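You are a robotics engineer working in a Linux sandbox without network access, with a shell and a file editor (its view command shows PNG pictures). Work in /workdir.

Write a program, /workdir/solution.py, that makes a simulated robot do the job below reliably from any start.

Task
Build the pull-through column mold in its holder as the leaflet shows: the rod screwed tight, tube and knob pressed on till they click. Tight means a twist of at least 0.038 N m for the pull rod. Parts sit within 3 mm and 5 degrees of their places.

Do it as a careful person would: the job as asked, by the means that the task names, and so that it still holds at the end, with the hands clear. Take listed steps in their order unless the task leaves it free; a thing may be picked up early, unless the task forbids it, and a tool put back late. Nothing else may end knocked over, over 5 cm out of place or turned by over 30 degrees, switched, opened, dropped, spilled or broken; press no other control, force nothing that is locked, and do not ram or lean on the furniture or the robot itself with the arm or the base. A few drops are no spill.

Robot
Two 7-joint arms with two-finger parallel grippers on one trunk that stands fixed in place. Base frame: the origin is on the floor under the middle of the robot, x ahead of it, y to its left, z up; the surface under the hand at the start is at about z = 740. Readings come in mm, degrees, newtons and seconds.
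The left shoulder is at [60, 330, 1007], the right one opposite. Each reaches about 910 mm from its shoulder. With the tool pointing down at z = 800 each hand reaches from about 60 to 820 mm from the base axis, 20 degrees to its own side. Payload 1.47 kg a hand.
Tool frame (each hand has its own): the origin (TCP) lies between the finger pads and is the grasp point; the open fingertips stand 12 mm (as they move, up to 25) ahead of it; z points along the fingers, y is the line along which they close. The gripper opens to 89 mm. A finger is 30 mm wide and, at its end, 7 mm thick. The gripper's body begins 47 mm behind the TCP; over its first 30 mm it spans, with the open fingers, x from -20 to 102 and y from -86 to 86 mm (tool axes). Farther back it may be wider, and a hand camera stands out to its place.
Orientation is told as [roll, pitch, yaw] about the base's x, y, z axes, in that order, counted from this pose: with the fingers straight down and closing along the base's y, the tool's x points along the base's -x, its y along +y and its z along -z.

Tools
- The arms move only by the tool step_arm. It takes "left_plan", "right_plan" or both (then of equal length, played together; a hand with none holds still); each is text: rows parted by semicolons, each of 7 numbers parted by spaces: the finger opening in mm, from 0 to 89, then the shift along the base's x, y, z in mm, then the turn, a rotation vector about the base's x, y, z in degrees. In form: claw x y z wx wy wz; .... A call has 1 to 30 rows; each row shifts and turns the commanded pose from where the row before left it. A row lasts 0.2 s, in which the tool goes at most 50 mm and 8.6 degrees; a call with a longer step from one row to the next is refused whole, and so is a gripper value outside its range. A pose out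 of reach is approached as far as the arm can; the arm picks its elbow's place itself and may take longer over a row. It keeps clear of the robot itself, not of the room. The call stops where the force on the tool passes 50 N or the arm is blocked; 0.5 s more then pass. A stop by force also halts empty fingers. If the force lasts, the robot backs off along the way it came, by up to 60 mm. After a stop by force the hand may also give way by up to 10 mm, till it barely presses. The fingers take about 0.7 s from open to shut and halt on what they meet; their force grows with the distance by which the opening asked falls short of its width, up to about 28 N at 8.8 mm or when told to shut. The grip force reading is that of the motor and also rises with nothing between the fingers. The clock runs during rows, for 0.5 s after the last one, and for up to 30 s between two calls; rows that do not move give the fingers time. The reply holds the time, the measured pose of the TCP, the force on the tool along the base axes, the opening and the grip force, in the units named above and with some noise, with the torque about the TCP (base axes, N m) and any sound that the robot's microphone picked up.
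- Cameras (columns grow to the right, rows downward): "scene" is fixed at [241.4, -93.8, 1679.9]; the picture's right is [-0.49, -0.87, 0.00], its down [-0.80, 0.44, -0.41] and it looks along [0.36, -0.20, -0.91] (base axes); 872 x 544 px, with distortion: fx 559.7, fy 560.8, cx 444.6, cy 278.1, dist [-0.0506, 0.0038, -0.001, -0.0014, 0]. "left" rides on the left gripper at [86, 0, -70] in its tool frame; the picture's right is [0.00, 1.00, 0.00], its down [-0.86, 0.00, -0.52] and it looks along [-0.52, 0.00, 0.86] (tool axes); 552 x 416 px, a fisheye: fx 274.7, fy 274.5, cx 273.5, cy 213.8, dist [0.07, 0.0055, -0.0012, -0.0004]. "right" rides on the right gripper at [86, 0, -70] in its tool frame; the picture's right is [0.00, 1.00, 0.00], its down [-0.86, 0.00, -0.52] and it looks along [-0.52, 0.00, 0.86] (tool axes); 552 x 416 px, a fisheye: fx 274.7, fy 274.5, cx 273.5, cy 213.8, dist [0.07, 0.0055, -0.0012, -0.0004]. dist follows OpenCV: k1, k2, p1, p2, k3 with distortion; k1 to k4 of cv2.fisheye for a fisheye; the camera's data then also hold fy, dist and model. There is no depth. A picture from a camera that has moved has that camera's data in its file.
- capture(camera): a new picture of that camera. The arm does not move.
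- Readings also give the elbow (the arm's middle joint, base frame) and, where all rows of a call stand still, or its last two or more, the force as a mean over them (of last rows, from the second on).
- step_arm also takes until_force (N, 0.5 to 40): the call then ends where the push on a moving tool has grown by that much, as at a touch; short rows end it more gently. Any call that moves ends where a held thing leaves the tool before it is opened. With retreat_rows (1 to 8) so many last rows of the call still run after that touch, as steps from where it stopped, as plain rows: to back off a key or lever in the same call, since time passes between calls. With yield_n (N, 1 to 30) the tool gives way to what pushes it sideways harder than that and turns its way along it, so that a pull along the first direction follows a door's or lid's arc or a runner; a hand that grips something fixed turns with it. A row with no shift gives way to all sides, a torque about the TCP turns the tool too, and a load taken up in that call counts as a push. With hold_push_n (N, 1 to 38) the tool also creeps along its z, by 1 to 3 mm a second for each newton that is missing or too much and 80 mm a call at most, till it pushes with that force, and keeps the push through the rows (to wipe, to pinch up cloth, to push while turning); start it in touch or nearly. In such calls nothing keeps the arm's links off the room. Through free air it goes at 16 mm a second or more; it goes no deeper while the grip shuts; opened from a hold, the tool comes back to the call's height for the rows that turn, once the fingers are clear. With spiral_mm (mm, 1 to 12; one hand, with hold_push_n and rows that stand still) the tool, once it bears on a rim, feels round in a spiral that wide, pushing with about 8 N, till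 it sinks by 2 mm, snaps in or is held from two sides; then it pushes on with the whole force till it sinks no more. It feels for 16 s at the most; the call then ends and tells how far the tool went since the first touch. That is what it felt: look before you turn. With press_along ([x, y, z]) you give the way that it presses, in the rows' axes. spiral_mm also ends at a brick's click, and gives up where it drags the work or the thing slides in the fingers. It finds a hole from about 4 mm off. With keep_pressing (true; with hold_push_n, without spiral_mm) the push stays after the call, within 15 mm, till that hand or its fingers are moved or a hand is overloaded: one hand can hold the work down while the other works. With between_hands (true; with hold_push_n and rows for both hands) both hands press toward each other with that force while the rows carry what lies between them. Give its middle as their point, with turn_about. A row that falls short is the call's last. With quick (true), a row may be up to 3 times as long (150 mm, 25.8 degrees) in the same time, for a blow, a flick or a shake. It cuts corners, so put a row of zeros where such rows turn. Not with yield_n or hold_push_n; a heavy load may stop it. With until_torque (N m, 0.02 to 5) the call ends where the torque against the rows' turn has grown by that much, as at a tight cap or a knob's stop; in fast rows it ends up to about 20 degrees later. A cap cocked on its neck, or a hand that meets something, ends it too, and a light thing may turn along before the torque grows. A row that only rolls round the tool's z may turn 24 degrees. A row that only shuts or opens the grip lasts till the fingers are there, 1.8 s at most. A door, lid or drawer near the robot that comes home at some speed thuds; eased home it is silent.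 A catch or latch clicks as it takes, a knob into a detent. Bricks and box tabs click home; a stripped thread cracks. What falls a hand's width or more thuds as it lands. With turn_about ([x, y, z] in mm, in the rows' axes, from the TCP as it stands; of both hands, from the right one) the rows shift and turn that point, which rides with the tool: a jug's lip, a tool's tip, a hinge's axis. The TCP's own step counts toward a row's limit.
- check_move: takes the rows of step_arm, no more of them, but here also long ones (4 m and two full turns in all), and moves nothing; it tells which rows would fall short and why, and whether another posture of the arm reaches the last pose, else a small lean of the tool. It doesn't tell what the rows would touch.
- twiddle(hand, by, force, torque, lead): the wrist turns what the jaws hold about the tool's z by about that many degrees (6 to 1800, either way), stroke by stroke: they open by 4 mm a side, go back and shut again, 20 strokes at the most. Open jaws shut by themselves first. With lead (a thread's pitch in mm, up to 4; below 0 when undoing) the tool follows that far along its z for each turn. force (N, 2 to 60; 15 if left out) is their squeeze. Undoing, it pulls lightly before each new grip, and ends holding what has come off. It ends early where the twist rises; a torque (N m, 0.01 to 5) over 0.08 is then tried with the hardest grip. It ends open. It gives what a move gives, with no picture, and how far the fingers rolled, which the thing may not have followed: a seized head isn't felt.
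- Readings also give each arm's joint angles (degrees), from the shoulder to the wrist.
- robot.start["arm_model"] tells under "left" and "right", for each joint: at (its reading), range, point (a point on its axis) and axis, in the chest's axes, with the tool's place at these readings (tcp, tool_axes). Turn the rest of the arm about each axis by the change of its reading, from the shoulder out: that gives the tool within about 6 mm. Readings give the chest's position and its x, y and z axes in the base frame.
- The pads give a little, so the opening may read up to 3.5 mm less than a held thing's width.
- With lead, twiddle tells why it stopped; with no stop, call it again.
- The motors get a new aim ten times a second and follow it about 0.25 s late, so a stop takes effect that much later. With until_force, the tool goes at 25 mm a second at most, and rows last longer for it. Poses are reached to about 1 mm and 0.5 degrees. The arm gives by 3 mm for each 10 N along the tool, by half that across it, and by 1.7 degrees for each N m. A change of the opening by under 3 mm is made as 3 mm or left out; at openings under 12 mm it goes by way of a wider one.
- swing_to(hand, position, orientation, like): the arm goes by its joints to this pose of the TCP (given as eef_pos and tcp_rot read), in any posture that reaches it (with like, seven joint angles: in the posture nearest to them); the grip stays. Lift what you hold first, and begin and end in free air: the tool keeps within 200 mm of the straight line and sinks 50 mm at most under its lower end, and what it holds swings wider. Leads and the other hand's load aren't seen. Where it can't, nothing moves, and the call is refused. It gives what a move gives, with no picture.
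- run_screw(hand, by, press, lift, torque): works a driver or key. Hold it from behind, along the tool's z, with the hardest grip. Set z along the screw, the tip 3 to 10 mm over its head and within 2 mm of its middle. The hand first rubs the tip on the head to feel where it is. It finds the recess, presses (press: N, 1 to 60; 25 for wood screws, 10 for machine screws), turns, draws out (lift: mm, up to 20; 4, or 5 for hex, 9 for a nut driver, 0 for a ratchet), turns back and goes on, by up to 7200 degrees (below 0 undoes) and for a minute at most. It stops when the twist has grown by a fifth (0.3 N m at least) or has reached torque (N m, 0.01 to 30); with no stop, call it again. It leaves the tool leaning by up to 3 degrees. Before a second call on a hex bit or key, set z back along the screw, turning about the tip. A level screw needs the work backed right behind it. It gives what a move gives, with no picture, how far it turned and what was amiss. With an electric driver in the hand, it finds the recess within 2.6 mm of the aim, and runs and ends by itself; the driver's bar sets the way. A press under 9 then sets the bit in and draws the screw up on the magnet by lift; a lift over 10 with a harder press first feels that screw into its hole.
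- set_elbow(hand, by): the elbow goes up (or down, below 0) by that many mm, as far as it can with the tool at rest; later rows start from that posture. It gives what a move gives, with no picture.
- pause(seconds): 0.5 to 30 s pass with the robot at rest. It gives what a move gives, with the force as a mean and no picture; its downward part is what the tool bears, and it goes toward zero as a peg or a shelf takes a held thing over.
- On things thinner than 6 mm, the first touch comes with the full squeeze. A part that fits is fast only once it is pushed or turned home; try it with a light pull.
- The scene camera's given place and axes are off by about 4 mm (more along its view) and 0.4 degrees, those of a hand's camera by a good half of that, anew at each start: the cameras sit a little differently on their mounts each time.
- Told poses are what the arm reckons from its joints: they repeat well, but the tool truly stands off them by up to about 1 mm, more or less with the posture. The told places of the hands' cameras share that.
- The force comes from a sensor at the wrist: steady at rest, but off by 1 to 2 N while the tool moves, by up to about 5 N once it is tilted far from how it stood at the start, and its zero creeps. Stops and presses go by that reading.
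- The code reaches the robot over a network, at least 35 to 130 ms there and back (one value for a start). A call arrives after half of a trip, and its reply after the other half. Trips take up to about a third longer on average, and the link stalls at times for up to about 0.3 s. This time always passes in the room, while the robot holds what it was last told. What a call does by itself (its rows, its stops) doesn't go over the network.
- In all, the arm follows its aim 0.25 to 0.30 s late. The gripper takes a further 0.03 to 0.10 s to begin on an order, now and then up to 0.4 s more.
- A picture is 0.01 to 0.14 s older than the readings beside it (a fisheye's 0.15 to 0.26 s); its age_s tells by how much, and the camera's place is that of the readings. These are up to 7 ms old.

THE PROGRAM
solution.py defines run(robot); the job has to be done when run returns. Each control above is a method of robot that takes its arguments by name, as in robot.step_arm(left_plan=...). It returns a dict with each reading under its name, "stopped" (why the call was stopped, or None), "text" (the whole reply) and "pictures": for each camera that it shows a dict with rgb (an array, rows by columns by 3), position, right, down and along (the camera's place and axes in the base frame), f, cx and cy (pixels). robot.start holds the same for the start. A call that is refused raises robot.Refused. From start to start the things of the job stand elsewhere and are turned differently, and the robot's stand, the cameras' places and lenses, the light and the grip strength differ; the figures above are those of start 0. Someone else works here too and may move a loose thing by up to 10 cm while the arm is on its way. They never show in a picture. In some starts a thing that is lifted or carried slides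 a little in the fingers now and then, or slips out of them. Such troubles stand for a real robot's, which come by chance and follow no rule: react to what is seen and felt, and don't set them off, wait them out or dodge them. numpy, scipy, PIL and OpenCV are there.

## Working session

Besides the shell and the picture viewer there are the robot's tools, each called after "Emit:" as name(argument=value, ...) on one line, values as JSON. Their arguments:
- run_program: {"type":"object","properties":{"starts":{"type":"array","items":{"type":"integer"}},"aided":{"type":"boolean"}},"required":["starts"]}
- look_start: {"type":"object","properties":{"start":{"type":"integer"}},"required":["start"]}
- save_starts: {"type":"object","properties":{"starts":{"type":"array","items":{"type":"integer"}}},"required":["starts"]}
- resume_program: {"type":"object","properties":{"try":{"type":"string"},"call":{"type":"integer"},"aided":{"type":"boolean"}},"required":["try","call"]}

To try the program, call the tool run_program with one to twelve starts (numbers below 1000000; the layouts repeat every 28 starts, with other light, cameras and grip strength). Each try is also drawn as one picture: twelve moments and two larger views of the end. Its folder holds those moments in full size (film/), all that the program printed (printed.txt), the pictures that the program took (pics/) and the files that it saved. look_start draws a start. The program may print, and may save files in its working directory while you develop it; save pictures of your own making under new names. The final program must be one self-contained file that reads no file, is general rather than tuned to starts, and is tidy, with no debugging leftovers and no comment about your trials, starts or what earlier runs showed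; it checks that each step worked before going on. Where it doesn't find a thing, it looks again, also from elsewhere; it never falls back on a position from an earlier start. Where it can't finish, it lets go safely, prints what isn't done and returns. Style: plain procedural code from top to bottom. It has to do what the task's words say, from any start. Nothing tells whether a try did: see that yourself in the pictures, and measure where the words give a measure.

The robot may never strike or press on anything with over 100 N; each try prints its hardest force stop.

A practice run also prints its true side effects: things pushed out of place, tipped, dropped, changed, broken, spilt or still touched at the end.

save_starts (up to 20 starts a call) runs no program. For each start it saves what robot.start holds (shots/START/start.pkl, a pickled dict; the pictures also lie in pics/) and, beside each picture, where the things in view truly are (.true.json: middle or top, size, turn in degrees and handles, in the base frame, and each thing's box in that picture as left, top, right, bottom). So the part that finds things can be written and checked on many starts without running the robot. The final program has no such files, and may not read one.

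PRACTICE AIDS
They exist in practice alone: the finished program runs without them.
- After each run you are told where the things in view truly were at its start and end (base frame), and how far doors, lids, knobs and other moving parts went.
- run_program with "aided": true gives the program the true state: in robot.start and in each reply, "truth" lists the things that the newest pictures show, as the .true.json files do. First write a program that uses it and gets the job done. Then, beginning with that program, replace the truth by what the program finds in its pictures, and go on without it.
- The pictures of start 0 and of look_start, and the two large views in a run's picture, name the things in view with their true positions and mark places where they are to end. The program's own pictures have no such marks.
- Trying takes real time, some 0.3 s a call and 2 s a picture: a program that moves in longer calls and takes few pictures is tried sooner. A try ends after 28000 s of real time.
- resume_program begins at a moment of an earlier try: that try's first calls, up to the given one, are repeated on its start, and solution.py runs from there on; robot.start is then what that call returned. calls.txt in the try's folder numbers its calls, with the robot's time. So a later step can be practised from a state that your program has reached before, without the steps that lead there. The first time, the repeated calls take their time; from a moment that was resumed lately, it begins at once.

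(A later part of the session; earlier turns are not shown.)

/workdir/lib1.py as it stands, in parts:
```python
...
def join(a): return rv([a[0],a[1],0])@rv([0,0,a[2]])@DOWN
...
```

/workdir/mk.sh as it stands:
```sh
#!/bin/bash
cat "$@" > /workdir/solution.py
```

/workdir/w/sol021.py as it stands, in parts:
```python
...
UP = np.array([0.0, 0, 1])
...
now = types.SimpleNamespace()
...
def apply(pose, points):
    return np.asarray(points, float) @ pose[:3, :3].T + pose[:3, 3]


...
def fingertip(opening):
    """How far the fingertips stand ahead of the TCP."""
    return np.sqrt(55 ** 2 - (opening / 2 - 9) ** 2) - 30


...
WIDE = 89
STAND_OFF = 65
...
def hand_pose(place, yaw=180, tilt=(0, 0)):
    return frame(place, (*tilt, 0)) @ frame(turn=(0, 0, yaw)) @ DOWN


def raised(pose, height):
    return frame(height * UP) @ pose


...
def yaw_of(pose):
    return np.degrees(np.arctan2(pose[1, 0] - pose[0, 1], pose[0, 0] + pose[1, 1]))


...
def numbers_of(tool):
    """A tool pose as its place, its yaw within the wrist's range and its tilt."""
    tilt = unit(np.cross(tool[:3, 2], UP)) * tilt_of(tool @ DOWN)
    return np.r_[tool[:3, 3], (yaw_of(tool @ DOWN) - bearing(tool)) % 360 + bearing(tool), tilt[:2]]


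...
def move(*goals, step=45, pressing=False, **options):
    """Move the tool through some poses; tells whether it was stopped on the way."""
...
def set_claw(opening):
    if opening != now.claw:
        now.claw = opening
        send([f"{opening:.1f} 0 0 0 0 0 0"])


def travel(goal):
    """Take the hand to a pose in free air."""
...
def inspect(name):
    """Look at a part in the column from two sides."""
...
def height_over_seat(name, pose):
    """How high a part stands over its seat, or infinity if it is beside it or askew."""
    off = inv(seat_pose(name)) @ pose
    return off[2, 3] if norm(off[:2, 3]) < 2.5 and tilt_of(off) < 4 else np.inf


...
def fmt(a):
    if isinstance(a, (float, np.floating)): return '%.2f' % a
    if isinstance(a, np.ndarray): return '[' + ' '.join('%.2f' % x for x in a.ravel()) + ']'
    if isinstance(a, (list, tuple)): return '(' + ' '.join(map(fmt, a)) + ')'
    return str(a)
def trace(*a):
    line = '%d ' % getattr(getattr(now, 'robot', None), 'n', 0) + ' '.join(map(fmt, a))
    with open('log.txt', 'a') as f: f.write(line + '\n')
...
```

```bash
cd /workdir; cat t.py
```

```text
# ---------------------------------------------------------------- moving and looking

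def note(reply):
    """Keep the readings of a reply, and tell why its call was stopped."""
    now.tool = frame(reply["right_eef_pos"], Rotation.from_euler("xyz", reply["right_tcp_rot"], degrees=True).as_rotvec(degrees=True)) @ DOWN
    now.opening, now.squeeze = reply["right_opening"], reply["right_grip_force"]
    now.force = np.array(reply["right_contact_force"], float)
    now.heard = reply.get("heard") or now.heard
    return reply["stopped"]


def holding():
    return abs(now.opening - now.grip.held) < 3 and now.squeeze > 2.5


def send(rows, **options):
    """Play rows with the right hand; tells whether they were stopped."""
    stopped = None
    while rows and not stopped:
        stopped = note(now.robot.step_arm(right_plan=";".join(rows[:30]), **options))
        rows = rows[30:]
    if stopped:
        now.aim = now.tool
    if now.load and not holding():
        name, now.load = now.load, None
        raise Mishap(f"the {name} has slipped from the fingers")
    return bool(stopped)


def move(*goals, step=45, pressing=False, **options):
    """Move the tool through some poses; tells whether it was stopped on the way."""
    rows = [" ".join(f"{number:.3f}" for number in (now.claw, *(end - start)[:3, 3], *turn_of(end @ inv(start))))
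            for start, end in itertools.pairwise(path_through([now.aim, *goals], step))]
    now.aim = goals[-1]
    stopped = send(rows, **options)
    if not stopped and not pressing:
        aim, reached = numbers_of(now.aim), numbers_of(now.tool)
        aim += (reached - aim) * (0.25 if norm(reached - aim) < 2.5 else 1)
        now.aim = hand_pose(aim[:3], aim[3], aim[4:])
    return stopped


def set_claw(opening):
    if opening != now.claw:
        now.claw = opening
        send([f"{opening:.1f} 0 0 0 0 0 0"])


def travel(goal):
    """Take the hand to a pose in free air."""
    if move(*route(goal), goal):
        raise Mishap("the hand was stopped on its way")
    for _ in range(2):
        if norm((now.tool - goal)[:3]) > 1.5:
            move(goal)
    if norm((now.tool - goal)[:3]) > 4:
        raise Mishap("the hand did not get where it should")


def creep(goal, force, step=5):
    """Move the tool in a line, but not against something; tells whether it got there."""
    return not (move(goal, step=step, until_force=force) and move(goal, step=1, until_force=force))


def look():
    """A picture from the hand at rest."""
    note(now.robot.pause(seconds=0.5))
    view = dict(now.robot.capture(camera="right")["pictures"]["right"], tool=now.tool, opening=now.opening)
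    if now.wood is not None:
        develop(view)
    return view


def look_from(tools):
    views = []
    for tool in tools:
        travel(tool)
        views.append(look())
    return views


def survey(shift=0):
    """Pictures of the whole table from above."""
    places = [(480, -560), (480, -330), (480, -100), (690, -100), (690, -330), (690, -560)]
    return look_from(hand_pose((x - abs(shift), y + shift, now.table + 300), 180 + shift / 2, (0, -15)) for x, y in places)


def get_ready(robot):
    """Bring the left hand out of the way and the right one into its working posture."""
    now.robot, now.heard, now.claw, now.load, now.wood = robot, "", WIDE, None, None
    now.table, now.poses, now.built, now.clutter = 740, {}, [], np.zeros((0, 3))
    note(robot.start)
    picture = robot.start["pictures"]["right"]
    axes = Rotation.from_matrix(np.transpose([picture[key] for key in ("right", "down", "along")]))
    now.mount = inv(now.tool) @ frame(picture["position"], axes.as_rotvec(degrees=True))
    robot.step_arm(**{f"{hand}_plan": ";".join([f"{WIDE} 0 0 {max(1080 - robot.start[hand + '_eef_pos'][2], 0) / 8:.1f} 0 0 0"] * 8)
                      for hand in ("left", "right")})
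    for hand, place in (("left", [380, 380, 1100]), ("right", [420, -450, 1080])):
        note(robot.swing_to(hand=hand, position=place, orientation=[0, 0, 180], like=[0, 0, 0, 100, 0, 90, 0]))
    now.aim = now.tool


def find_holder(shift):
    """Find the holder and calibrate the camera on it; returns all pictures taken."""
    views = survey(shift)
    now.wood = wood_colour(views)
    for view in views:
        develop(view, 12)
    holder, sure = search("holder", views, table_cells(views)[1])
    if sure < 0.9:
        raise Mishap("the holder is not to be seen")
    views += look_from(hand_pose(holder[:3, 3] + (-15, 0, 205), yaw) for yaw in (90, 180, 270))
    now.poses["holder"] = holder
    if min(calibrate(views) for _ in range(2)) < 0.45:
        del now.poses["holder"]
        raise Mishap("the pictures of the holder do not agree")
    for view in views:
        develop(view)
    now.poses["holder"] = fit("holder", now.poses["holder"], views[-3:], (2, 2, 2, 0.001, 0.001, 1))[0]
    now.table = now.poses["holder"][2, 3]
    trace("holder", now.poses["holder"][:3, 3], yaw_of(now.poses["holder"]))
    return views


def near_seat(name, views):
    """The pose in which the pictures show a part in its seat or on a rim above it, and how sure that is."""
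    heights = {0, -HOME.get(name, 0), *(depth for _, _, depth in RIMS[name])} - {-1}
    fits = [fit(name, raised(seat_pose(name), height), views, (1, 1, 1, 1, 1, 1), reaches=(4, 3, 2, 1.5)) for height in heights]
    pose, share, evidence = max(fits, key=lambda result: result[1])
    trace("near_seat", name, (inv(seat_pose(name)) @ pose)[:3, 3], turn_of(inv(seat_pose(name)) @ pose), [f[1] for f in fits], evidence, overlap(name, pose, views, np.zeros((1, 3))))
    return pose, 2 * share if name == "rod" else share + overlap(name, pose, views, np.zeros((1, 3)))[0] + 0.2


def take_stock(views):
    """Find the block and all parts that are not yet in place, and map everything else."""
    table, floor = table_cells(views)
    loose = [name for name in ("screen", "cup", "lid", "knob", "tube", "block", "cone", "rod") if name not in now.built]
    now.poses = {name: pose for name, pose in now.poses.items() if name not in loose}
    for wanted in (1.2, 0.9):
        for name in loose:
            if name not in now.poses:
                finds = [rod_in_block(views) if name == "rod" else search(name, views, floor)]
                if name == ORDER[len(now.built)]:
                    finds.append(near_seat(name, views))
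                pose, sure = max(finds, key=lambda find: find[1])
                trace("stock", name, sure, pose is not None and (middle_of(name, pose), tilt_of(pose), yaw_of(pose)))
                if sure > wanted:
                    now.poses[name] = pose
    map_clutter(views, table)


def inspect(name):
    """Look at a part in the column from two sides."""
    top = apply(seat_pose(name), 2 * MODEL[name]["middle"])
    place = (*top[:2], max(top[2] + 60, top_of_column() + 30))
    yaws = (180, 110) if numbers_of(now.aim)[3] > 150 else (110, 180)
    tools = [hand_pose(place, yaw) for yaw in yaws]
    while min(clearance(hand_boxes(WIDE), tool, obstacles()) for tool in tools) < 12:
        tools = [raised(tool, 20) for tool in tools]
    set_claw(WIDE)
    now.poses[name], sure = near_seat(name, look_from(tools))
    if sure < 0.9:
        del now.poses[name]
        raise Mishap(f"the {name} is not to be seen in its seat")


def height_over_seat(name, pose):
    """How high a part stands over its seat, or infinity if it is beside it or askew."""
    off = inv(seat_pose(name)) @ pose
    return off[2, 3] if norm(off[:2, 3]) < 2.5 and tilt_of(off) < 4 else np.inf


# ---------------------------------------------------------------- handling the parts

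def locate(name):
    """Look at a part from where the hand is; returns how it lies off the pose it was thought to have."""
    view, before = look(), now.poses[name]
    leeway = (2, 2, 0.3, 1, 1, 0.01) if name == "rod" else (3, 3, 0.3, 0.5, 0.5, 3)
    pose, share, evidence = fit(name, before, [view], leeway)
    trace("locate", name, middle_of(name, pose) - middle_of(name, before), turn_of(pose @ inv(before)), share, evidence, overlap(name, pose, [view], np.zeros((1, 3))))
    if share < 0.45:
        raise Mishap(f"the {name} is no longer where it was")
    now.poses[name] = pose
    return pose @ inv(before)


def reach_for(name, tool, opening):
    """Bring the open fingers round a part; returns the tool's pose."""
    set_claw(WIDE)
    travel(backed(tool))
    tool = locate(name) @ tool
    set_claw(opening)
    move(backed(tool, STAND_OFF - 10))
    if not creep(tool, 4):
        trace("bump", (inv(tool) @ now.tool)[:3, 3], now.force)
        move(backed(tool), step=10)
        raise Mishap(f"the fingers met something on their way to the {name}")
    return tool


def pick_up(plan):
    name, now.grip = plan.name, plan.grip
    reach_for(name, plan.take, plan.opening)
    pose = now.poses[name]
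    if name == "tube" and (plan.take @ inv(plan.hold))[:3, 2] @ pose[:3, 2] < 0:
        pose = turned(name, pose, 180 * pose[:3, 0])
    set_claw(plan.grip.asked)
    trace("gripped", name, now.opening, now.squeeze, now.force, (inv(now.tool) @ pose @ frame(plan.hold[:3, 3] * UP))[:3, 3])
    if not holding():
        set_claw(plan.opening)
        move(backed(now.aim), step=10)
        raise Mishap(f"the fingers did not close on the {name}")
    now.load, now.held, now.taken = name, inv(now.tool) @ pose, (pose, now.tool, plan.opening)
    del now.poses[name]
    if move(raised(now.aim, 45), step=5, until_force=15):
        raise Mishap(f"the {name} does not come free")


def squeezed(pose):
    """The pose of the part in the fingers, with the narrowing that the grip gives a soft one."""
    narrow = np.diag([1, now.grip.held / now.grip.width if now.load == "cup" else 1, 1, 1])
    return now.tool @ narrow @ inv(now.tool) @ pose


def sight_load(view):
    """Measure the part in the fingers, in which it may have slid."""
    name = now.load
    start = squeezed(now.tool @ now.held)
    pose, share, _ = fit(name, start, [view], (0.5, 0.2, 0.3, 0.15, 0.15, 0.15), now.tool)
    if share < 0.6:
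        poses = [turned(name, start, pitch * now.tool[:3, 1]) for pitch in range(-30, 31, 5)]
        shifts = grid(range(-12, 13, 2), [0], range(-12, 13, 2)) @ now.tool[:3, :3].T
        for guess in (start, best_overlap(name, poses, [without_others(view, name)], shifts)[0]):
            slid, slid_share, _ = fit(name, guess, [view], (3, 0.3, 3, 0.5, 5, 0.5), now.tool, reaches=(9, 6, 4, 2, 1.5, 1.5))
            trace("slid?", share, slid_share, (inv(now.tool) @ slid @ inv(start) @ now.tool @ now.held - now.held)[:3, 3], turn_of(inv(now.tool) @ slid @ inv(start) @ now.tool))
            if slid_share > share + 0.15:
                pose, share = slid, slid_share
    held = inv(now.tool) @ pose @ inv(start) @ now.tool @ now.held
    trace("load", name, (held - now.held)[:3, 3], turn_of(held @ inv(now.held)), share)
    now.held = held


def sight_rim(view, rim):
    """Measure the part in the fingers and the rim that it has to pass in one picture, so that their errors cancel."""
    name, (base, height, _) = now.load, RIMS[now.load][rim]
    load, below = now.tool @ now.held, now.poses[base]
    pivot = frame(middle_of(name, load) - now.tool[:3, 3]) @ now.tool
    centre = apply(below, height * UP)

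    def moved(numbers):
        return (pivot @ frame(numbers[:3], numbers[3:6]) @ inv(pivot),
                frame(centre + (*numbers[6:8], 0), numbers[8:]) @ frame(-centre) @ below)

    def poses_for(numbers):
        shift, pose = moved(numbers)
        return to_camera(view) @ np.array([shift @ squeezed(load), pose])

    others = {other: pose for other, pose in now.poses.items() if other != base}
    items = [(view, name, now.poses), (view, base, {**others, name: squeezed(load)})]
    numbers, lengths = align(items, poses_for, (0.2, 0.1, 0.3, 0.05, 0.05, 0.05, 0.15, 0.15, 0.03, 0.03, 0.2), (5, 3, 2, 1.5, 1.5))
    trace("rim", base, numbers, lengths[:, 0] / (lengths.sum(1) + 1))
    if lengths[1, 0] > 0.4 * lengths[1].sum():
        shift, now.poses[base] = moved(numbers)
        now.held = inv(now.tool) @ shift @ load


def tool_for(goal, tool):
    """The tool's pose, near a given one, in which the part in the fingers has a pose or one just like it."""
    turn = yaw_of(inv(goal) @ tool @ now.held)
    return goal @ frame(turn=(0, 0, turn if now.load in ROUND else 90 * round(turn / 90))) @ inv(now.held)


def let_go(opening):
    name, now.load = now.load, None
    now.poses[name] = now.tool @ now.held
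    set_claw(opening)
    move(backed(now.aim), step=15)


def set_down(goal, tool, opening):
    """Put the part in the fingers on the table in some pose, with the tool about in another."""
    travel(raised(tool_for(goal, tool), 35))
    sight_load(look())
    tool = tool_for(goal, tool)
    move(raised(tool, 12), step=5)
    creep(raised(tool, -5), 3, 1)
    let_go(opening)


def likeliest_seat(misses):
    """Where a seat most likely lies (x, y, yaw), after the part has stopped short of it at some places and heights.

    On a rim's chamfer it stops the higher, the farther off it is.
    """
    span, round_part = np.arange(-15, 16) / 5, now.load in ROUND
    seats = grid(span, span, [0] if round_part else span[9:22:2])
    chance = np.exp(-((seats / (1, 1, 0.5)) ** 2).sum(1) / 2)
    if misses:
        off = np.abs(seats[:, None] - np.array(misses)[:, :3])
        away = norm(off[..., :2], axis=2) if round_part else off[..., :2].max(2) + off[..., 2] / 2
        chance *= (1 - 0.7 * np.exp(-(away / 0.6) ** 2)).prod(1)
        levels = [np.array(misses)[:, 3] - np.minimum(away, chamfer) for chamfer in (0, 1.5, 3)]
        chance *= sum((1 / (1 + ((level.T - level.mean(1)) / 0.4) ** 2)).prod(0) for level in levels)
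    return seats[chance.argmax()]


def pass_rim(rim):
    """Try the part in the fingers on a rim, lightly and again and again, till it sinks past it."""
    name, misses = now.load, []
    seat, depth = seat_pose(name, rim), RIMS[name][rim][2]
    for _ in range(18):
        x, y, yaw = likeliest_seat(misses)
        tool = tool_for(seat @ frame((x, y, 0), (0, 0, yaw)), now.tool)
        if min(clearance(hand_boxes(now.opening), tool, obstacles()), 50 * (1.1 - strain(tool))) < 0.1:
            raise Mishap(f"the {name} has slid too far in the fingers")
        height = (now.tool @ now.held - seat)[2, 3]
        move(raised(now.aim, 2), raised(tool, height + 2))
        if height > depth + 55:
            creep(raised(tool, depth + 15), 3)
            return
        if height > depth + 6:
            move(raised(tool, depth + 4), step=3, until_force=3)
        move(raised(tool, -6), step=1, until_force=3)
        off = inv(seat) @ now.tool @ now.held
        misses.append((*off[:2, 3], (yaw_of(off) + 45) % 90 - 45, off[2, 3]))
        trace("feel", name, (x, y, yaw), misses[-1], now.force)
        if off[2, 3] < 0.4 * depth:
            return


def feel_in(tool):
    """Bring the part in the fingers into its seat, with the tool about in some pose."""
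    name = now.load
    depths = np.array([depth for _, _, depth in RIMS[name]])
    travel(raised(tool_for(seat_pose(name), tool), top_of_column() + 25 - seat_pose(name)[2, 3]))
    for _ in range(6):
        view = look()
        sight_load(view)
        height = (now.tool @ now.held - seat_pose(name))[2, 3]
        if height < 0.4 * depths[-1]:
            trace("seated", name, height, now.force)
            return
        rim = np.count_nonzero(depths[:-1] > height + 8)
        sight_rim(view, rim)
        pass_rim(rim)
    raise Mishap(f"the {name} does not go into its seat")


def bring(name):
    """Bring a part into its seat."""
    for _ in range(5):
        if name not in now.poses:
            raise Mishap(f"the {name} is not to be seen")
        if height_over_seat(name, now.poses[name]) < 2:
            return
        plan, to_seat = next_move(name)
        pick_up(plan)
        if to_seat:
            feel_in(plan.put)
            let_go(plan.release)
            inspect(name)
        else:
            set_down(plan.put @ inv(plan.hold), plan.put, plan.release)
            set_claw(WIDE)
            take_stock(survey())
    raise Mishap(f"the {name} does not stay in its seat")


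def screw_tight():
    """Turn the rod into the screen's hub till it resists well over the twist asked for."""
    top = apply(now.poses["rod"], 155 * UP)
    reach_for("rod", hand_pose(top + (fingertip(8) - 30) * UP), 24)
    for _ in range(6):
        reply = now.robot.twiddle(hand="right", by=1800, lead=1, torque=0.06)
        tight = "twist" in (note(reply) or "") and abs(reply["fingers rolled"]) < 120
        trace("twiddle", reply["stopped"], reply["fingers rolled"], numbers_of(now.tool))
        if tight:
            break
    now.aim, now.claw = now.tool, now.opening
    set_claw(24)
    move(backed(now.aim), step=15)
    inspect("rod")
    if not tight or height_over_seat("rod", now.poses["rod"]) > 2 - HOME["rod"]:
        raise Mishap("the rod is not screwed tight")


def press_home(name):
    """Press on a part with the fingertips, step by step and without drifting aside, till it clicks.

    On the tube they lie across two corners, since they would slip off a wall.
    """
    pose = now.poses[name]
    opening, yaw = (44, 135 + yaw_of(pose) % 90) if name == "tube" else (0, 180)
    tool = hand_pose(apply(pose, 2 * MODEL[name]["middle"]) + fingertip(opening) * UP, yaw)
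    travel(raised(tool, STAND_OFF))
    set_claw(opening)
    move(raised(tool, 5), step=10)
    move(raised(tool, -5), step=1, until_force=3)
    start, aim, rest = numbers_of(now.tool), numbers_of(now.aim), now.aim
    for _ in range(30):
        drift = numbers_of(now.tool) - start
        trace("press", name, drift, now.force, now.opening, now.heard)
        home = "snap" in now.heard or now.force[2] > 41
        aim -= drift * (0.7, 0.7, 0, 0, 0.7, 0.7) + (0, 0, 2, 0, 0, 0)
        if home or norm(drift[:3]) > 6 or move(hand_pose(aim[:3], aim[3], aim[4:]), pressing=True):
            break
    move(rest, raised(rest, STAND_OFF), step=5)
    inspect(name)
    if not home or height_over_seat(name, now.poses[name]) > 2:
        raise Mishap(f"the {name} has not clicked home")


def install(name):
    now.heard = ""
    bring(name)
    if name == "rod":
        screw_tight()
    elif name in HOME and "snap" not in now.heard:
        press_home(name)
    now.poses[name] = raised(now.poses[name], -height_over_seat(name, now.poses[name]) - HOME.get(name, 0))
    now.built.append(name)


def recover():
    """Get the hand free and empty after a mishap."""
    if now.load:
        move(raised(now.aim, max(top_of_column() + 25 - (now.tool @ now.held)[2, 3], 0)), step=10)
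        set_down(*now.taken)
    set_claw(WIDE)


def run(robot):
    get_ready(robot)
    for attempt in range(9):
        try:
            recover()
            if len(now.built) == len(ORDER) or attempt == 8:
                move(raised(now.aim, max(now.table + 300 - now.aim[2, 3], 0)))
                break
            shift = (0, 50, -50)[attempt % 3]
            take_stock(survey(shift) if "holder" in now.poses else find_holder(shift))
            for name in ORDER[len(now.built):]:
                install(name)
        except (Mishap, robot.Refused) as mishap:
            print(f"Mishap: {mishap}.")
            trace("MISHAP", mishap)
    if len(now.built) < len(ORDER):
        print("Not in place:", ", ".join(ORDER[len(now.built):]))
    else:
        print("The column mold is built.")
```

```bash
cd /workdir; cat rep.py off.py res.py summ.py show.sh h6.py; ls runs | tail -30; cat x1.py
```

```text
"""offline access to a recorded run: state(run, n) restores what the program knew"""
from off import *
def records(d):
    R=[];f=open(glob.glob(f'/workdir/runs/{d}*')[0]+'/rec.pkl','rb')
    try:
        while True: R.append(pickle.load(f))
    except EOFError: return R
class End(BaseException): pass
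class Fake:
    class Refused(Exception): pass
    def __init__(s,R,upto): s.R=R;s.start=R[0][2];s.n=0;s.upto=upto
    def __getattr__(s,k):
        def call(**kw):
            if s.n>=min(s.upto,len(s.R)-1): raise End('end')
            if s.R[s.n+1][0]!=k: raise End(f'diverged at {s.n+1}: {k} vs {s.R[s.n+1][0]}')
            s.n+=1;return s.R[s.n][2]
        return call
def replay(d,upto=10**6):
    try: run(Fake(records(d),upto))
    except End as e: print(e)
def view_at(R,n):
    note(R[n-1][2]);v=dict(R[n][2]['pictures']['right'],tool=now.tool,opening=now.opening);develop(v);return v
def zoom(v,poses,name,half=None):
    c=silhouette(v,name,poses[name]);return overlay(v,poses,c=(c.max(0)+c.min(0))/2,half=half or np.ptp(c,axis=0).max()*.65+10,others=poses)
def detail(v,name,pose,c,half,others={},size=600):
    z=size/2/half;M=np.array([[z,0,size/2-z*c[0]],[0,z,size/2-z*c[1]]]);im=cv2.warpAffine(bright(v),M,(size,size),flags=cv2.INTER_CUBIC)
    P=to_camera(v)@pose;pt,al=edges_in_view(v,name,P,{k:w for k,w in others.items() if k!=name})
    if len(pt):
        f,ac,cl,ln=match_edges(v,apply(P,pt),al@P[:3,:3].T,1.5)
        for u,g,a,k in zip(project(v,apply(P,pt)),f,ac,cl):
            cv2.circle(im,tuple(np.round((M[:,:2]@u+M[:,2])*16).astype(int)),20,(0,255,0) if k>.5 and abs((u-g)@a)<.9 else (0,0,255) if k>.5 else (255,0,0),-1,cv2.LINE_AA,4)
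    return im
from res import snaps
def restore(d,n,fn=None):
    st=[s for s in snaps(d) if s[0]==n and fn in (None,s[1])][0][3]
    now.__dict__.update(pickle.loads(pickle.dumps(st)))
    if hasattr(now,'grip'): now.grip=Grip(*now.grip)
def caps(R,a,b):
    n0=R[0][1].get('n',0);return [n for n in range(a,b+1) if 0<n-n0<len(R) and R[n-n0][0]=='capture']
def view_at(R,n):
    n-=R[0][1].get('n',0);note(R[n-1][2]);v=dict(R[n][2]['pictures']['right'],tool=now.tool,opening=now.opening);develop(v);return v
import pickle,sys,time,glob,os
for _f in 'vpt': exec(compile(open(f'/workdir/{_f}.py').read(),_f+'.py','exec'))
np.set_printoptions(precision=2,suppress=True,linewidth=200)
def fmt(a):
    if isinstance(a,(float,np.floating)): return '%.2f'%a
    if isinstance(a,np.ndarray): return '['+' '.join('%.2f'%x for x in a.ravel())+']'
    if isinstance(a,(list,tuple)): return '('+' '.join(map(fmt,a))+')'
    return str(a)
SHOW=set()
def trace(*a):
    if a[0] in SHOW or 'all' in SHOW: print(getattr(getattr(now,'robot',None),'n',0),*map(fmt,a))
TN={'cup':'foot cup','lid':'guide lid','screen':'pattern screen','knob':'pull knob','tube':'square tube','cone':'pouring cone','block':'parts block','rod':'pull rod'}
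def loadview(f):
    p=pickle.load(open(f,'rb'));T=np.eye(4);T[:3,:3]=p['tcp'][1];T[:3,3]=p['tcp'][0]
    C=np.eye(4);C[:3,:3]=Rotation.from_matrix(np.array([p['right'],p['down'],p['along']]).T).as_matrix();C[:3,3]=p['position']
    p['tool']=T;p['cam']=C;p.setdefault('opening',88.8);return p
def setup(V,margin=12):
    now.mount=inv(V[0]['tool'])@V[0]['cam'];now.table=740;now.poses={};now.built=[];now.load=None
    now.wood=wood_colour(V)
    for v in V: develop(v,margin)
def truth(V):
    T={}
    for v in V:
        for t in (v['truth']['things'] if isinstance(v['truth'],dict) else v['truth']): T[t['name']]=t
    return T
def classes(v):
    im=sum(v[k][...,None]*np.array(c) for k,c in dict(teal=(255,255,0),orange=(0,128,255),brown=(0,0,200),black=(200,0,200),pale=(255,255,255),table=(0,110,0)).items())
    return np.clip(im*(.4+.6*v['free'][...,None]),0,255).astype(np.uint8)
def bright(v): return np.clip((np.maximum(v['image'],0)/230.)**.7*255,0,255).astype(np.uint8)[:,:,::-1].copy()
def overlay(v,poses,z=1,c=None,half=None,others=None):
    if c is None: M=np.array([[z,0,0],[0,z,0.]]);size=(int(552*z),int(416*z))
    else: z=200/half;M=np.array([[z,0,200-z*c[0]],[0,z,200-z*c[1]]]);size=(400,400)
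    im=cv2.warpAffine(bright(v),M,size,flags=cv2.INTER_CUBIC)
    for n,T in (poses.items() if isinstance(poses,dict) else poses):
        P=to_camera(v)@T;pt,_=edges_in_view(v,n,P,{k:w for k,w in (others if others is not None else now.poses).items() if k!=n})
        for u in project(v,apply(P,pt)): cv2.circle(im,tuple(np.round((M[:,:2]@u+M[:,2])*16).astype(int)),10,(0,0,255),-1,cv2.LINE_AA,4)
    return im
def sheet(ims,f='/workdir/w/a.png',n=3):
    ims=list(ims)
    while len(ims)%n: ims.append(ims[0]*0)
    cv2.imwrite(f,np.vstack([np.hstack(ims[k:k+n]) for k in range(0,len(ims),n)]))
def topmap(z=1.4):
    im=np.zeros((*FLOOR_SHAPE,3),np.uint8);im[now.open_floor]=(0,70,0)
    C=now.clutter[np.argsort(now.clutter[:,2])];im[((C[:,0]-160)//4).astype(int),((C[:,1]+900)//4).astype(int)]=cv2.applyColorMap(np.clip((C[:,2]-740)*2,0,255).astype(np.uint8)[None],cv2.COLORMAP_JET)[0]
    C=surfaces(now.poses);im[((C[:,0]-160)//4).astype(int),((C[:,1]+900)//4).astype(int)]=160
    return cv2.resize(im[::-1,::-1],None,fx=z,fy=z)
"""res.py RUN N FN exp.py : builds solution.py that restores the snapshot and runs exp.py's experiment()"""
import sys,pickle,base64,zlib
def snaps(d):
    f=open(f'/workdir/runs/{d}/snaps.pkl','rb');S=[]
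    try:
        while True: S.append(pickle.load(f))
    except EOFError: return S
if __name__=='__main__':
    S=snaps(sys.argv[1])
    if len(sys.argv)==2: print(' '.join(f"{n}:{fn}{'.'+a[0] if a else ''}" for n,fn,a,_ in S if fn not in('locate','inspect','next_move')));sys.exit()
    st=[s for s in S if s[0]==int(sys.argv[2]) and s[1]==sys.argv[3]][0]
    code=''.join(open(f).read() for f in ('v.py','p.py','t.py','dev.py'))
    code+='''
import base64, zlib
SNAP = %r
def carry_on():
    global get_ready
    get_ready = lambda robot: None
    _run(now.robot)
def run(robot):
    now.__dict__.update(pickle.loads(zlib.decompress(base64.b64decode(SNAP))))
    if hasattr(now, 'grip'): now.grip = Grip(*now.grip)
    now.robot = Rec(robot, %d)
    try: experiment()
    except Exception: print(traceback.format_exc()[-900:]); trace('CRASH')
'''%(base64.b64encode(zlib.compress(pickle.dumps(st[3]))).decode(),st[0])+open(sys.argv[4]).read()
    open('solution.py','w').write(code)
import sys,glob,re
for d in sorted(glob.glob(f'/workdir/runs/{sys.argv[1]}*'),key=lambda d:int(d.split('start')[1])):
    L=[l.rstrip().split(' ',2) for l in open(d+'/log.txt')];out=[];k_=0;f=''
    for l in L:
        n,k=l[:2];r=l[2] if len(l)>2 else ''
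        if k=='feel': k_+=1
        elif k=='press': f=re.findall(r'\[(.*?)\]',r)[1].split()[2][:-3]
        elif k=='seated': out.append(r.split()[0]+':%d/%.1f'%(k_,float(r.split()[1])));k_=0
        elif k=='MISHAP': out.append(f'<<{n} {r}>>')
        elif k=='STOP' and 'twist at' not in r and 'left the tool' not in r: out.append(f'<{n} STOP {r[:90]}>')
        elif k=='HEARD': out.append('*'+r+f);f=''
        elif k in('bump','CRASH'): out.append(f'<{n} {k} {r}>')
        elif k=='load':
            v=[list(map(float,x.split())) for x in re.findall(r'\[(.*?)\]',r)]
            if max(map(abs,v[0]))>1.5 or max(map(abs,v[1]))>1.5 or float(r.split()[-1])<.4: out.append(f'<{n} load {r}>')
    print(d.split('_')[-1],L[-1][0],' '.join(out))
show () 
{ 
    awk -v a=$2 -v b=$3 '$1>=a && $1<=b' runs/$1/log.txt | grep -v " route \| stock " | cut -c1-150
}
from off import *
W=pickle.load(open('w/worlds.pkl','rb'))
for s,w in W.items():
    if len(sys.argv)>1 and s not in sys.argv[1:]: continue
    now.poses=dict(w['poses']);now.clutter=w['clutter'];now.open_floor=w['open_floor'];now.table=w['table'];now.built=[];now.load=None
    out=[];t0=time.time()
    for name in ORDER:
        for k in range(3):
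            try: plan,seat=next_move(name)
            except Mishap as e: out.append('FAIL '+name);plan=None;break
            a,b=numbers_of(plan.take),numbers_of(plan.put)
            out.append('%s%s y%d t%d o%d>y%d t%d'%(plan.name,'' if seat else '(PARK)',a[3],norm(a[4:]),plan.opening-plan.grip.width,b[3],norm(b[4:])))
            now.poses[plan.name]=plan.put@inv(plan.hold)
            if seat: break
        now.poses[name]=raised(seat_pose(name),-HOME.get(name,0));now.built.append(name)
    print(s,'%.0fs'%(time.time()-t0),' | '.join(out))
017_start17
017_start18
017_start2
017_start20
017_start21
017_start23
017_start24
017_start25
017_start26
018_start0
019_start0
020_start1
020_start2
020_start3
020_start4
020_start5
020_start6
021_start1
021_start10
021_start11
021_start12
021_start13
021_start14
021_start2
021_start3
021_start6
021_start7
021_start8
021_start9
022_start6
def experiment():
    pose = now.poses['tube']
    def setup(opening, yaw):
        tool = hand_pose(apply(pose, 100 * UP) + fingertip(opening) * UP, yaw)
        travel(raised(tool, STAND_OFF)); set_claw(opening); move(raised(tool, 5), step=10); move(raised(tool, -5), step=1, until_force=3)
        return numbers_of(now.tool), now.aim
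    def rep(tag, start, r):
        note(r); print(tag, r['time_s'], fmt(numbers_of(now.tool) - start), fmt(now.force), r['right_moment'], now.opening, now.squeeze, r.get('heard'), (r['stopped'] or '')[:50])
    def back(rest):
        now.aim = now.tool; now.robot.step_arm(right_plan=f'{now.claw} 0 0 0 0 0 0'); move(raised(now.aim, 35), step=5); set_claw(WIDE)
    yaw = 135 + yaw_of(pose) % 90
    for opening, dx, n, dz in ((44, -0.25, 15, -2), (44, -0.4, 15, -2), (44, -0.12, 30, -1), (38, -0.25, 15, -2)):
        s, rest = setup(opening, yaw)
        rep(f'A {opening} {dx} {n}', s, now.robot.step_arm(right_plan=';'.join([f'{opening} {dx} 0 {dz} 0 0 0'] * n)))
        rep('   pause', s, now.robot.pause(seconds=1))
        rep('   up', s, now.robot.step_arm(right_plan=';'.join([f'{opening} {-dx*n/6} 0 {-dz*n/6} 0 0 0'] * 6)))
        back(rest)
    s, rest = setup(44, yaw)
    rep('C', s, now.robot.step_arm(right_plan=';'.join(['44 0 0 0 0 0 0'] * 10), hold_push_n=38))
    rep('   pause', s, now.robot.pause(seconds=1))
    back(rest)
    inspect('tube')
```

```bash
cd /workdir; ./mk.sh v.py p.py t.py dev.py; python summ.py 021; grep -h "press\|STOP\|HEARD" runs/021_start6/log.txt | cut -c1-170 | head -70
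```

```text
start1 288 cup:2/-1.3 screen:2/0.1 rod:1/-1.1 tube:1/-2.4 *snap30 lid:1/-0.6 cone:2/0.6 knob:1/-0.7 *snap15
start2 363 cup:4/-0.6 <<71 the fingers did not close on the screen>> <102 load screen [2.61 -0.51 -1.36] [0.33 0.17 -0.21] 0.76> screen:1/-0.5 rod:1/0.1 tube:5/0.0 <<218 the tube has not clicked home>> *snap17 lid:1/-0.7 cone:3/0.2 knob:1/-0.2 *snap15
start3 545 cup:4/-1.7 screen:2/1.2 rod:1/-0.9 tube:1/5.3 *snap13 *thud14 <<189 the lid has slipped from the fingers>> <<358 the lid has slipped from the fingers>> lid:1/-0.8 cone:2/-0.9 *thud <<480 the knob has slipped from the fingers>> <510 load knob [0.22 -0.00 0.09] [0.00 0.02 0.00] 0.36> <517 load knob [-0.13 0.25 1.01] [-0.02 2.42 -0.01] 0.59> knob:2/-2.7 *snap16
start6 405 cup:3/-0.8 screen:4/-0.4 rod:1/-1.0 tube:1/-1.7 <<182 the tube has not clicked home>> <<222 the tube has not clicked home>> <<259 the tube has not clicked home>> *snap27 lid:1/-0.7 cone:3/-1.1 knob:1/-0.9 *snap27
start7 284 cup:1/-1.6 screen:1/1.4 rod:1/-0.7 tube:5/-0.6 *snap22 lid:1/-0.9 cone:1/-0.8 knob:1/-1.1 *snap13
start8 319 cup:2/-1.0 <<66 the fingers did not close on the screen>> screen:4/-0.2 rod:2/-0.8 tube:4/0.6 *snap14 lid:1/-0.7 cone:2/-0.1 knob:1/-1.1 *snap17
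start9 313 cup:3/-1.1 screen:5/-0.7 rod:1/-0.4 tube:4/0.5 *snap19 lid:1/-0.5 <<224 the cone is no longer where it was>> cone:1/0.5 knob:1/-0.7 *snap14
start10 312 cup:1/-0.3 screen:10/1.1 rod:1/-0.8 tube:5/-0.3 *snap27 lid:1/-0.7 cone:2/-0.4 knob:1/-0.6 *snap21
start11 333 <41 load cup [-0.41 -0.24 3.25] [-0.11 -0.26 0.36] 0.54> cup:5/-1.6 <<72 the fingers did not close on the screen>> screen:2/0.7 rod:2/-0.6 tube:10/0.1 *snap14 <239 load lid [0.04 -0.08 4.59] [-0.03 -0.39 0.04] 0.86> lid:1/-0.8 cone:3/-0.4 knob:2/-1.4 *snap15
start12 288 cup:3/-0.6 screen:1/1.3 rod:2/-1.0 tube:4/0.0 *snap16 lid:1/-0.3 cone:2/0.0 knob:1/-0.2 *snap13
start13 316 cup:1/-0.7 screen:3/1.5 rod:2/-0.2 tube:3/0.9 *snap24 <<198 the fingers did not close on the lid>> <228 load lid [-0.39 -0.45 5.47] [-0.01 0.42 -0.28] 0.85> lid:1/-0.6 cone:2/-0.3 knob:1/-0.5 *snap11
start14 342 cup:3/-2.0 screen:1/1.1 rod:1/0.0 tube:5/-0.6 *snap24 lid:1/-1.3 <<226 the fingers did not close on the cone>> cone:10/-1.5 knob:2/-1.7 *snap25
124 STOP the twist at the wrist rose to the torque asked for
167 press tube [0.00 0.00 0.00 0.00 0.00 0.00] [-0.20 -0.20 0.50] 44.30 
168 press tube [0.20 -0.10 -0.10 0.00 -0.07 -0.07] [-0.70 -0.50 3.00] 44.30 
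169 press tube [0.20 0.10 -0.20 -0.00 -0.14 -0.14] [-0.80 -0.80 5.90] 44.30 
170 press tube [0.40 0.20 -0.30 -0.00 -0.14 -0.14] [-2.00 -1.00 9.10] 44.60 
171 press tube [0.50 -0.20 -0.40 -0.30 -0.35 0.07] [-3.70 -1.10 12.60] 44.60 
172 press tube [0.60 -0.30 -0.50 -0.10 0.00 0.14] [-3.40 -1.00 14.00] 44.60 
173 press tube [0.90 -0.40 -0.70 -0.20 0.00 -0.00] [-4.80 -1.40 16.70] 45.40 
174 STOP stopped in row 1 (right hand): the held thing left the tool; the commanded pose is now the measured one
204 press tube [0.00 0.00 0.00 0.00 0.00 0.00] [-0.30 0.00 0.40] 44.30 
205 press tube [0.20 -0.10 -0.10 -0.00 -0.07 -0.07] [-1.00 -0.30 2.90] 44.30 
206 press tube [0.10 0.10 -0.20 -0.00 -0.14 -0.14] [-1.30 -0.80 6.00] 44.30 
207 press tube [0.30 0.10 -0.40 -0.00 -0.14 -0.14] [-2.20 -1.00 8.80] 44.60 
208 press tube [-0.10 -0.90 0.10 0.10 -0.00 -0.14] [-1.70 -0.20 9.80] 42.50 
209 press tube [0.60 -0.40 -0.70 0.00 0.00 0.00] [-3.60 -1.60 15.30] 44.60 
210 press tube [-0.10 -1.50 0.30 -0.10 -0.35 0.07] [-8.40 -3.90 20.30] 37.40 
211 press tube [0.60 -0.50 -0.20 -0.00 -0.21 0.07] [-4.30 -1.90 20.50] 40.70 
212 STOP stopped in row 1 (right hand): the held thing left the tool; the commanded pose is now the measured one
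244 press tube [0.00 0.00 0.00 0.00 0.00 0.00] [-0.20 0.00 0.50] 43.90 
245 press tube [0.00 -0.50 -0.10 0.00 -0.00 -0.14] [-0.20 0.40 3.00] 43.90 
246 press tube [0.20 -0.10 -0.20 0.00 -0.07 -0.21] [-0.50 -0.40 6.00] 44.30 
247 press tube [0.60 0.10 -0.40 -0.00 -0.14 0.00] [-0.90 -0.60 8.90] 44.30 
248 press tube [0.80 0.00 -0.60 0.00 -0.07 -0.07] [-1.40 -0.50 12.30] 44.60 
249 press tube [0.50 -0.40 -0.40 -0.10 -0.21 0.21] [-4.80 -1.40 18.10] 42.10 
250 STOP stopped in row 1 (right hand): the held thing left the tool; the commanded pose is now the measured one
281 press tube [0.00 0.00 0.00 0.00 0.00 0.00] [-0.40 0.00 0.60] 43.90 
282 press tube [0.00 -0.40 -0.10 0.00 0.07 -0.07] [-0.60 0.60 3.50] 43.90 
283 press tube [0.30 -0.10 -0.20 -0.00 0.07 -0.21] [-1.00 0.10 6.60] 43.90 
284 press tube [0.50 0.30 -0.40 -0.00 -0.21 -0.07] [-2.00 0.00 10.00] 44.30 
285 press tube [0.90 0.00 -0.50 0.10 -0.07 -0.07] [-3.30 0.20 14.00] 44.60 
286 press tube [1.30 0.00 -1.50 -0.00 -0.07 -0.07] [-2.10 0.00 14.50] 47.20 
287 press tube [1.10 -0.20 -0.10 0.00 0.28 -0.14] [-1.90 -0.80 19.60] 41.00 
288 press tube [1.00 -0.30 -0.20 0.00 0.21 -0.07] [-1.80 -0.10 22.80] 41.80 
289 press tube [1.10 0.00 -0.30 0.00 0.00 0.00] [-2.60 0.20 25.30] 41.80 
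290 press tube [1.10 0.20 -0.50 -0.00 -0.07 -0.07] [-2.70 -0.10 27.70] 42.10 
291 HEARD snap
291 press tube [0.20 0.20 -1.70 -0.00 -0.07 -0.21] [-2.20 0.50 29.40] 42.10 snap
292 STOP stopped in row 7 (right hand): the held thing left the tool; the commanded pose is now the measured one
387 press knob [0.00 0.00 0.00 0.00 0.00 0.00] [0.30 -0.30 0.30] 0.00 
388 press knob [0.10 0.20 -0.10 -0.00 0.00 -0.20] [-0.10 0.00 3.80] 0.00 
389 press knob [0.00 0.30 -0.30 -0.00 0.00 -0.40] [-0.50 -0.20 6.40] 0.00 
390 press knob [0.80 -0.10 -0.50 -0.00 -0.10 -0.20] [-0.40 0.30 10.00] 0.00 
391 press knob [0.80 -0.40 -0.60 -0.00 -0.10 -0.30] [-0.40 0.20 13.00] 0.00 
392 press knob [0.70 -0.10 -0.70 -0.00 -0.10 -0.40] [-0.60 0.10 16.10] 0.00 
393 press knob [0.80 -0.20 -0.70 -0.10 0.00 0.00] [-0.30 0.30 17.60] 0.00 
394 press knob [0.60 0.00 -0.80 -0.10 0.00 -0.20] [-0.10 -0.10 20.80] 0.00 
395 press knob [1.10 -0.10 -0.90 -0.10 0.20 -0.10] [-0.60 0.00 24.30] 0.00 
396 press knob [0.80 -0.30 -1.00 -0.10 0.20 -0.30] [-0.80 0.30 27.10] 0.00 
397 HEARD snap
397 press knob [0.60 0.20 -1.80 -0.10 0.20 -0.30] [-1.00 0.20 29.30] 0.00 snap
```

View /workdir/start0/pics/000_scene.png

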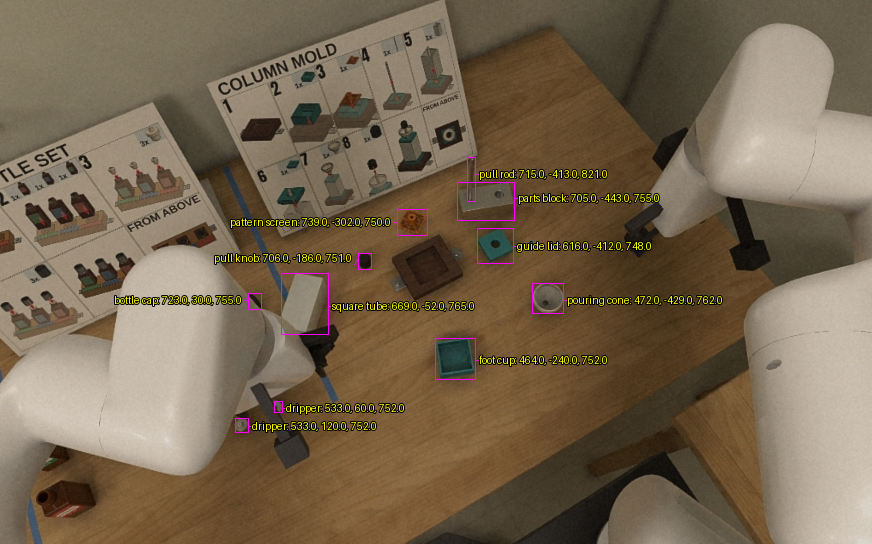

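```bash
cd /workdir; cat > x1.py <<'EOF'
def experiment():
    pose = now.poses['tube']
    for keep, opening in ((1, 44), (1, 44), (0, 44), (1, 38), (1, 38), (1, 41)):
        tool = hand_pose(apply(pose, 100 * UP) + fingertip(opening) * UP, 135 + yaw_of(pose) % 90)
        travel(raised(tool, STAND_OFF)); set_claw(opening); move(raised(tool, 5), step=10); move(raised(tool, -5), step=1, until_force=3)
        start, rest = numbers_of(now.tool), now.aim
        aim = numbers_of(rest); out = []
        for k in range(40):
            drift = numbers_of(now.tool) - start
            trace('press', drift, now.force, now.opening, now.squeeze, aim - numbers_of(rest))
            if now.force[2] > 39 or norm(drift[:3]) > 6: break
            if not keep: aim = numbers_of(now.aim)
            aim += (*(0.2 * now.force[:2]), -2, 0, 0, 0) - drift * (0.5, 0.5, 0, 0, 0.7, 0.7)
            s = move(hand_pose(aim[:3], aim[3], aim[4:]), pressing=True)
            out.append('%d%s(%d)' % (now.force[2], '!' if s else '', norm(now.force[:2])))
        print(keep, opening, ' '.join(out), fmt(drift[:3]), now.opening)
        for _ in range(3):
            if not move(rest, raised(rest, STAND_OFF), step=5): break
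        set_claw(WIDE)
    inspect('tube')
    print(height_over_seat('tube', now.poses['tube']))
EOF
python res.py 021_start6 163 press_home x1.py; ls runs/022_start6 | head; python res.py 021_start6
```

```text
calls.txt
film
film.png
log.txt
pics
printed.txt
rec.pkl
snaps.pkl
solution.py
3:recover 30:take_stock 30:bring.cup 38:feel_in 59:bring.screen 67:feel_in 90:bring.rod 98:feel_in 115:screw_tight 133:bring.tube 141:feel_in 163:press_home.tube 182:recover 200:take_stock 200:bring.tube 200:press_home.tube 222:recover 240:take_stock 240:bring.tube 240:press_home.tube 259:recover 277:take_stock 277:bring.tube 277:press_home.tube 299:bring.lid 307:feel_in 328:bring.cone 336:feel_in 358:bring.knob 366:feel_in 383:press_home.knob 405:recover
```

Emit:
resume_program(try="021_start6", call=163)

```text
start 6: the program ran to its end; ended at 584 s after 143 calls; force stops 0; side effects: none; picture: runs/023_start6/film.png
truly, at the start (base frame, mm): foot cup middle [671.0, -443.0, 752.0], turned -120.0 degrees; pattern screen middle [428.0, -332.0, 750.0], turned -29.0 degrees; guide lid middle [594.0, -90.0, 748.0], turned -45.0 degrees; pouring cone middle [506.0, -295.0, 762.0], turned 34.0 degrees; pull rod middle [567.0, -441.0, 821.0], turned 87.0 degrees; square tube middle [404.0, -163.0, 765.0], turned 175.0 degrees; pull knob middle [548.0, -182.0, 751.0], turned -41.0 degrees; dripper middle [483.0, 60.0, 752.0], turned 90.0 degrees; bottle cap middle [543.0, 30.0, 755.0], turned 90.0 degrees; parts block middle [566.0, -473.0, 755.0], turned -93.0 degrees; dripper middle [483.0, 120.0, 752.0], turned 90.0 degrees; bottle cap middle [608.0, 30.0, 755.0], turned 90.0 degrees; dripper middle [483.0, 180.0, 752.0], turned 90.0 degrees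; bottle cap middle [673.0, 30.0, 755.0], turned 90.0 degrees
truly, at the end (base frame, mm): foot cup middle [588.0, -280.0, 762.0], turned -90.0 degrees; pattern screen middle [588.0, -280.0, 765.0], turned 1.0 degrees; guide lid middle [594.0, -90.0, 748.0], turned -45.0 degrees; pouring cone middle [506.0, -295.0, 762.0], turned 34.0 degrees; pull rod middle [588.0, -280.0, 843.0], turned 89.0 degrees; square tube middle [588.0, -280.0, 809.0], turned -90.0 degrees; pull knob middle [548.0, -182.0, 751.0], turned -41.0 degrees; parts block middle [566.0, -473.0, 755.0], turned -93.0 degrees; column mold leaflet middle [871.0, -292.0, 873.0], turned -88.0 degrees; rosemary scent bottle middle [498.0, 395.0, 788.0], turned -87.0 degrees; bottle cap middle [608.0, 30.0, 755.0], turned 90.0 degrees; bottle cap middle [543.0, 30.0, 755.0], turned 90.0 degrees; bottle cap middle [673.0, 30.0, 755.0], turned 90.0 degrees; spearmint scent bottle middle [588.0, 415.0, 788.0], turned -86.0 degrees; dripper middle [483.0, 60.0, 752.0], turned 90.0 degrees; dripper middle [483.0, 180.0, 752.0], turned 90.0 degrees
1 44 2(0) 6(1) 9(1) 10(2) 13(3) 16(3) 20(4) 23(4) 24(3) 27(4) 28(4) 31(5) 32(5) 36(5) 37(6) 41(5) [-0.60 -0.30 -2.50] 46.4
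1 44 3(1) 6(1) 8(1) 8(1) 14(4) 17(3) 20(4) 22(3) 25(3) 27(3) 30(3) 31(2) 34(3) 36(3) 40(4) [0.30 -0.40 -1.10] 43.9
0 44 3(1) 6(1) 9(2) 10(1) 15(2) 17(2) 18(2) 21(2) 25(3) 25(1) 28(1) 34(4) 30(1) 35(1) 41(3) [0.80 -0.20 -0.30] 38.2
1 38 3(1) 5(0) 8(2) 11(3) 14(2) 17(3) 19(2) 22(3) 25(4) 26(3) 29(4) 32(3) 34(3) 37(5) 34(1) 36(1) 43(6) [-0.10 -0.40 -4.60] 51.8
1 38 2(0) 6(1) 8(1) 11(2) 14(2) 15(1) 18(3) 22(4) 26(5) 27(4) 30(4) 32(4) 35(5) 38(5) 34(3) 45(7) [0.00 -0.70 -1.50] 39.2
1 41 3(1) 6(0) 9(1) 11(2) 13(4) 19(5) 21(4) 23(3) 25(4) 28(4) 31(4) 33(4) 34(4) 37(5) 38(4) 41(5) [-0.60 -0.90 -2.30] 46.4
-1.7222420710710367
```

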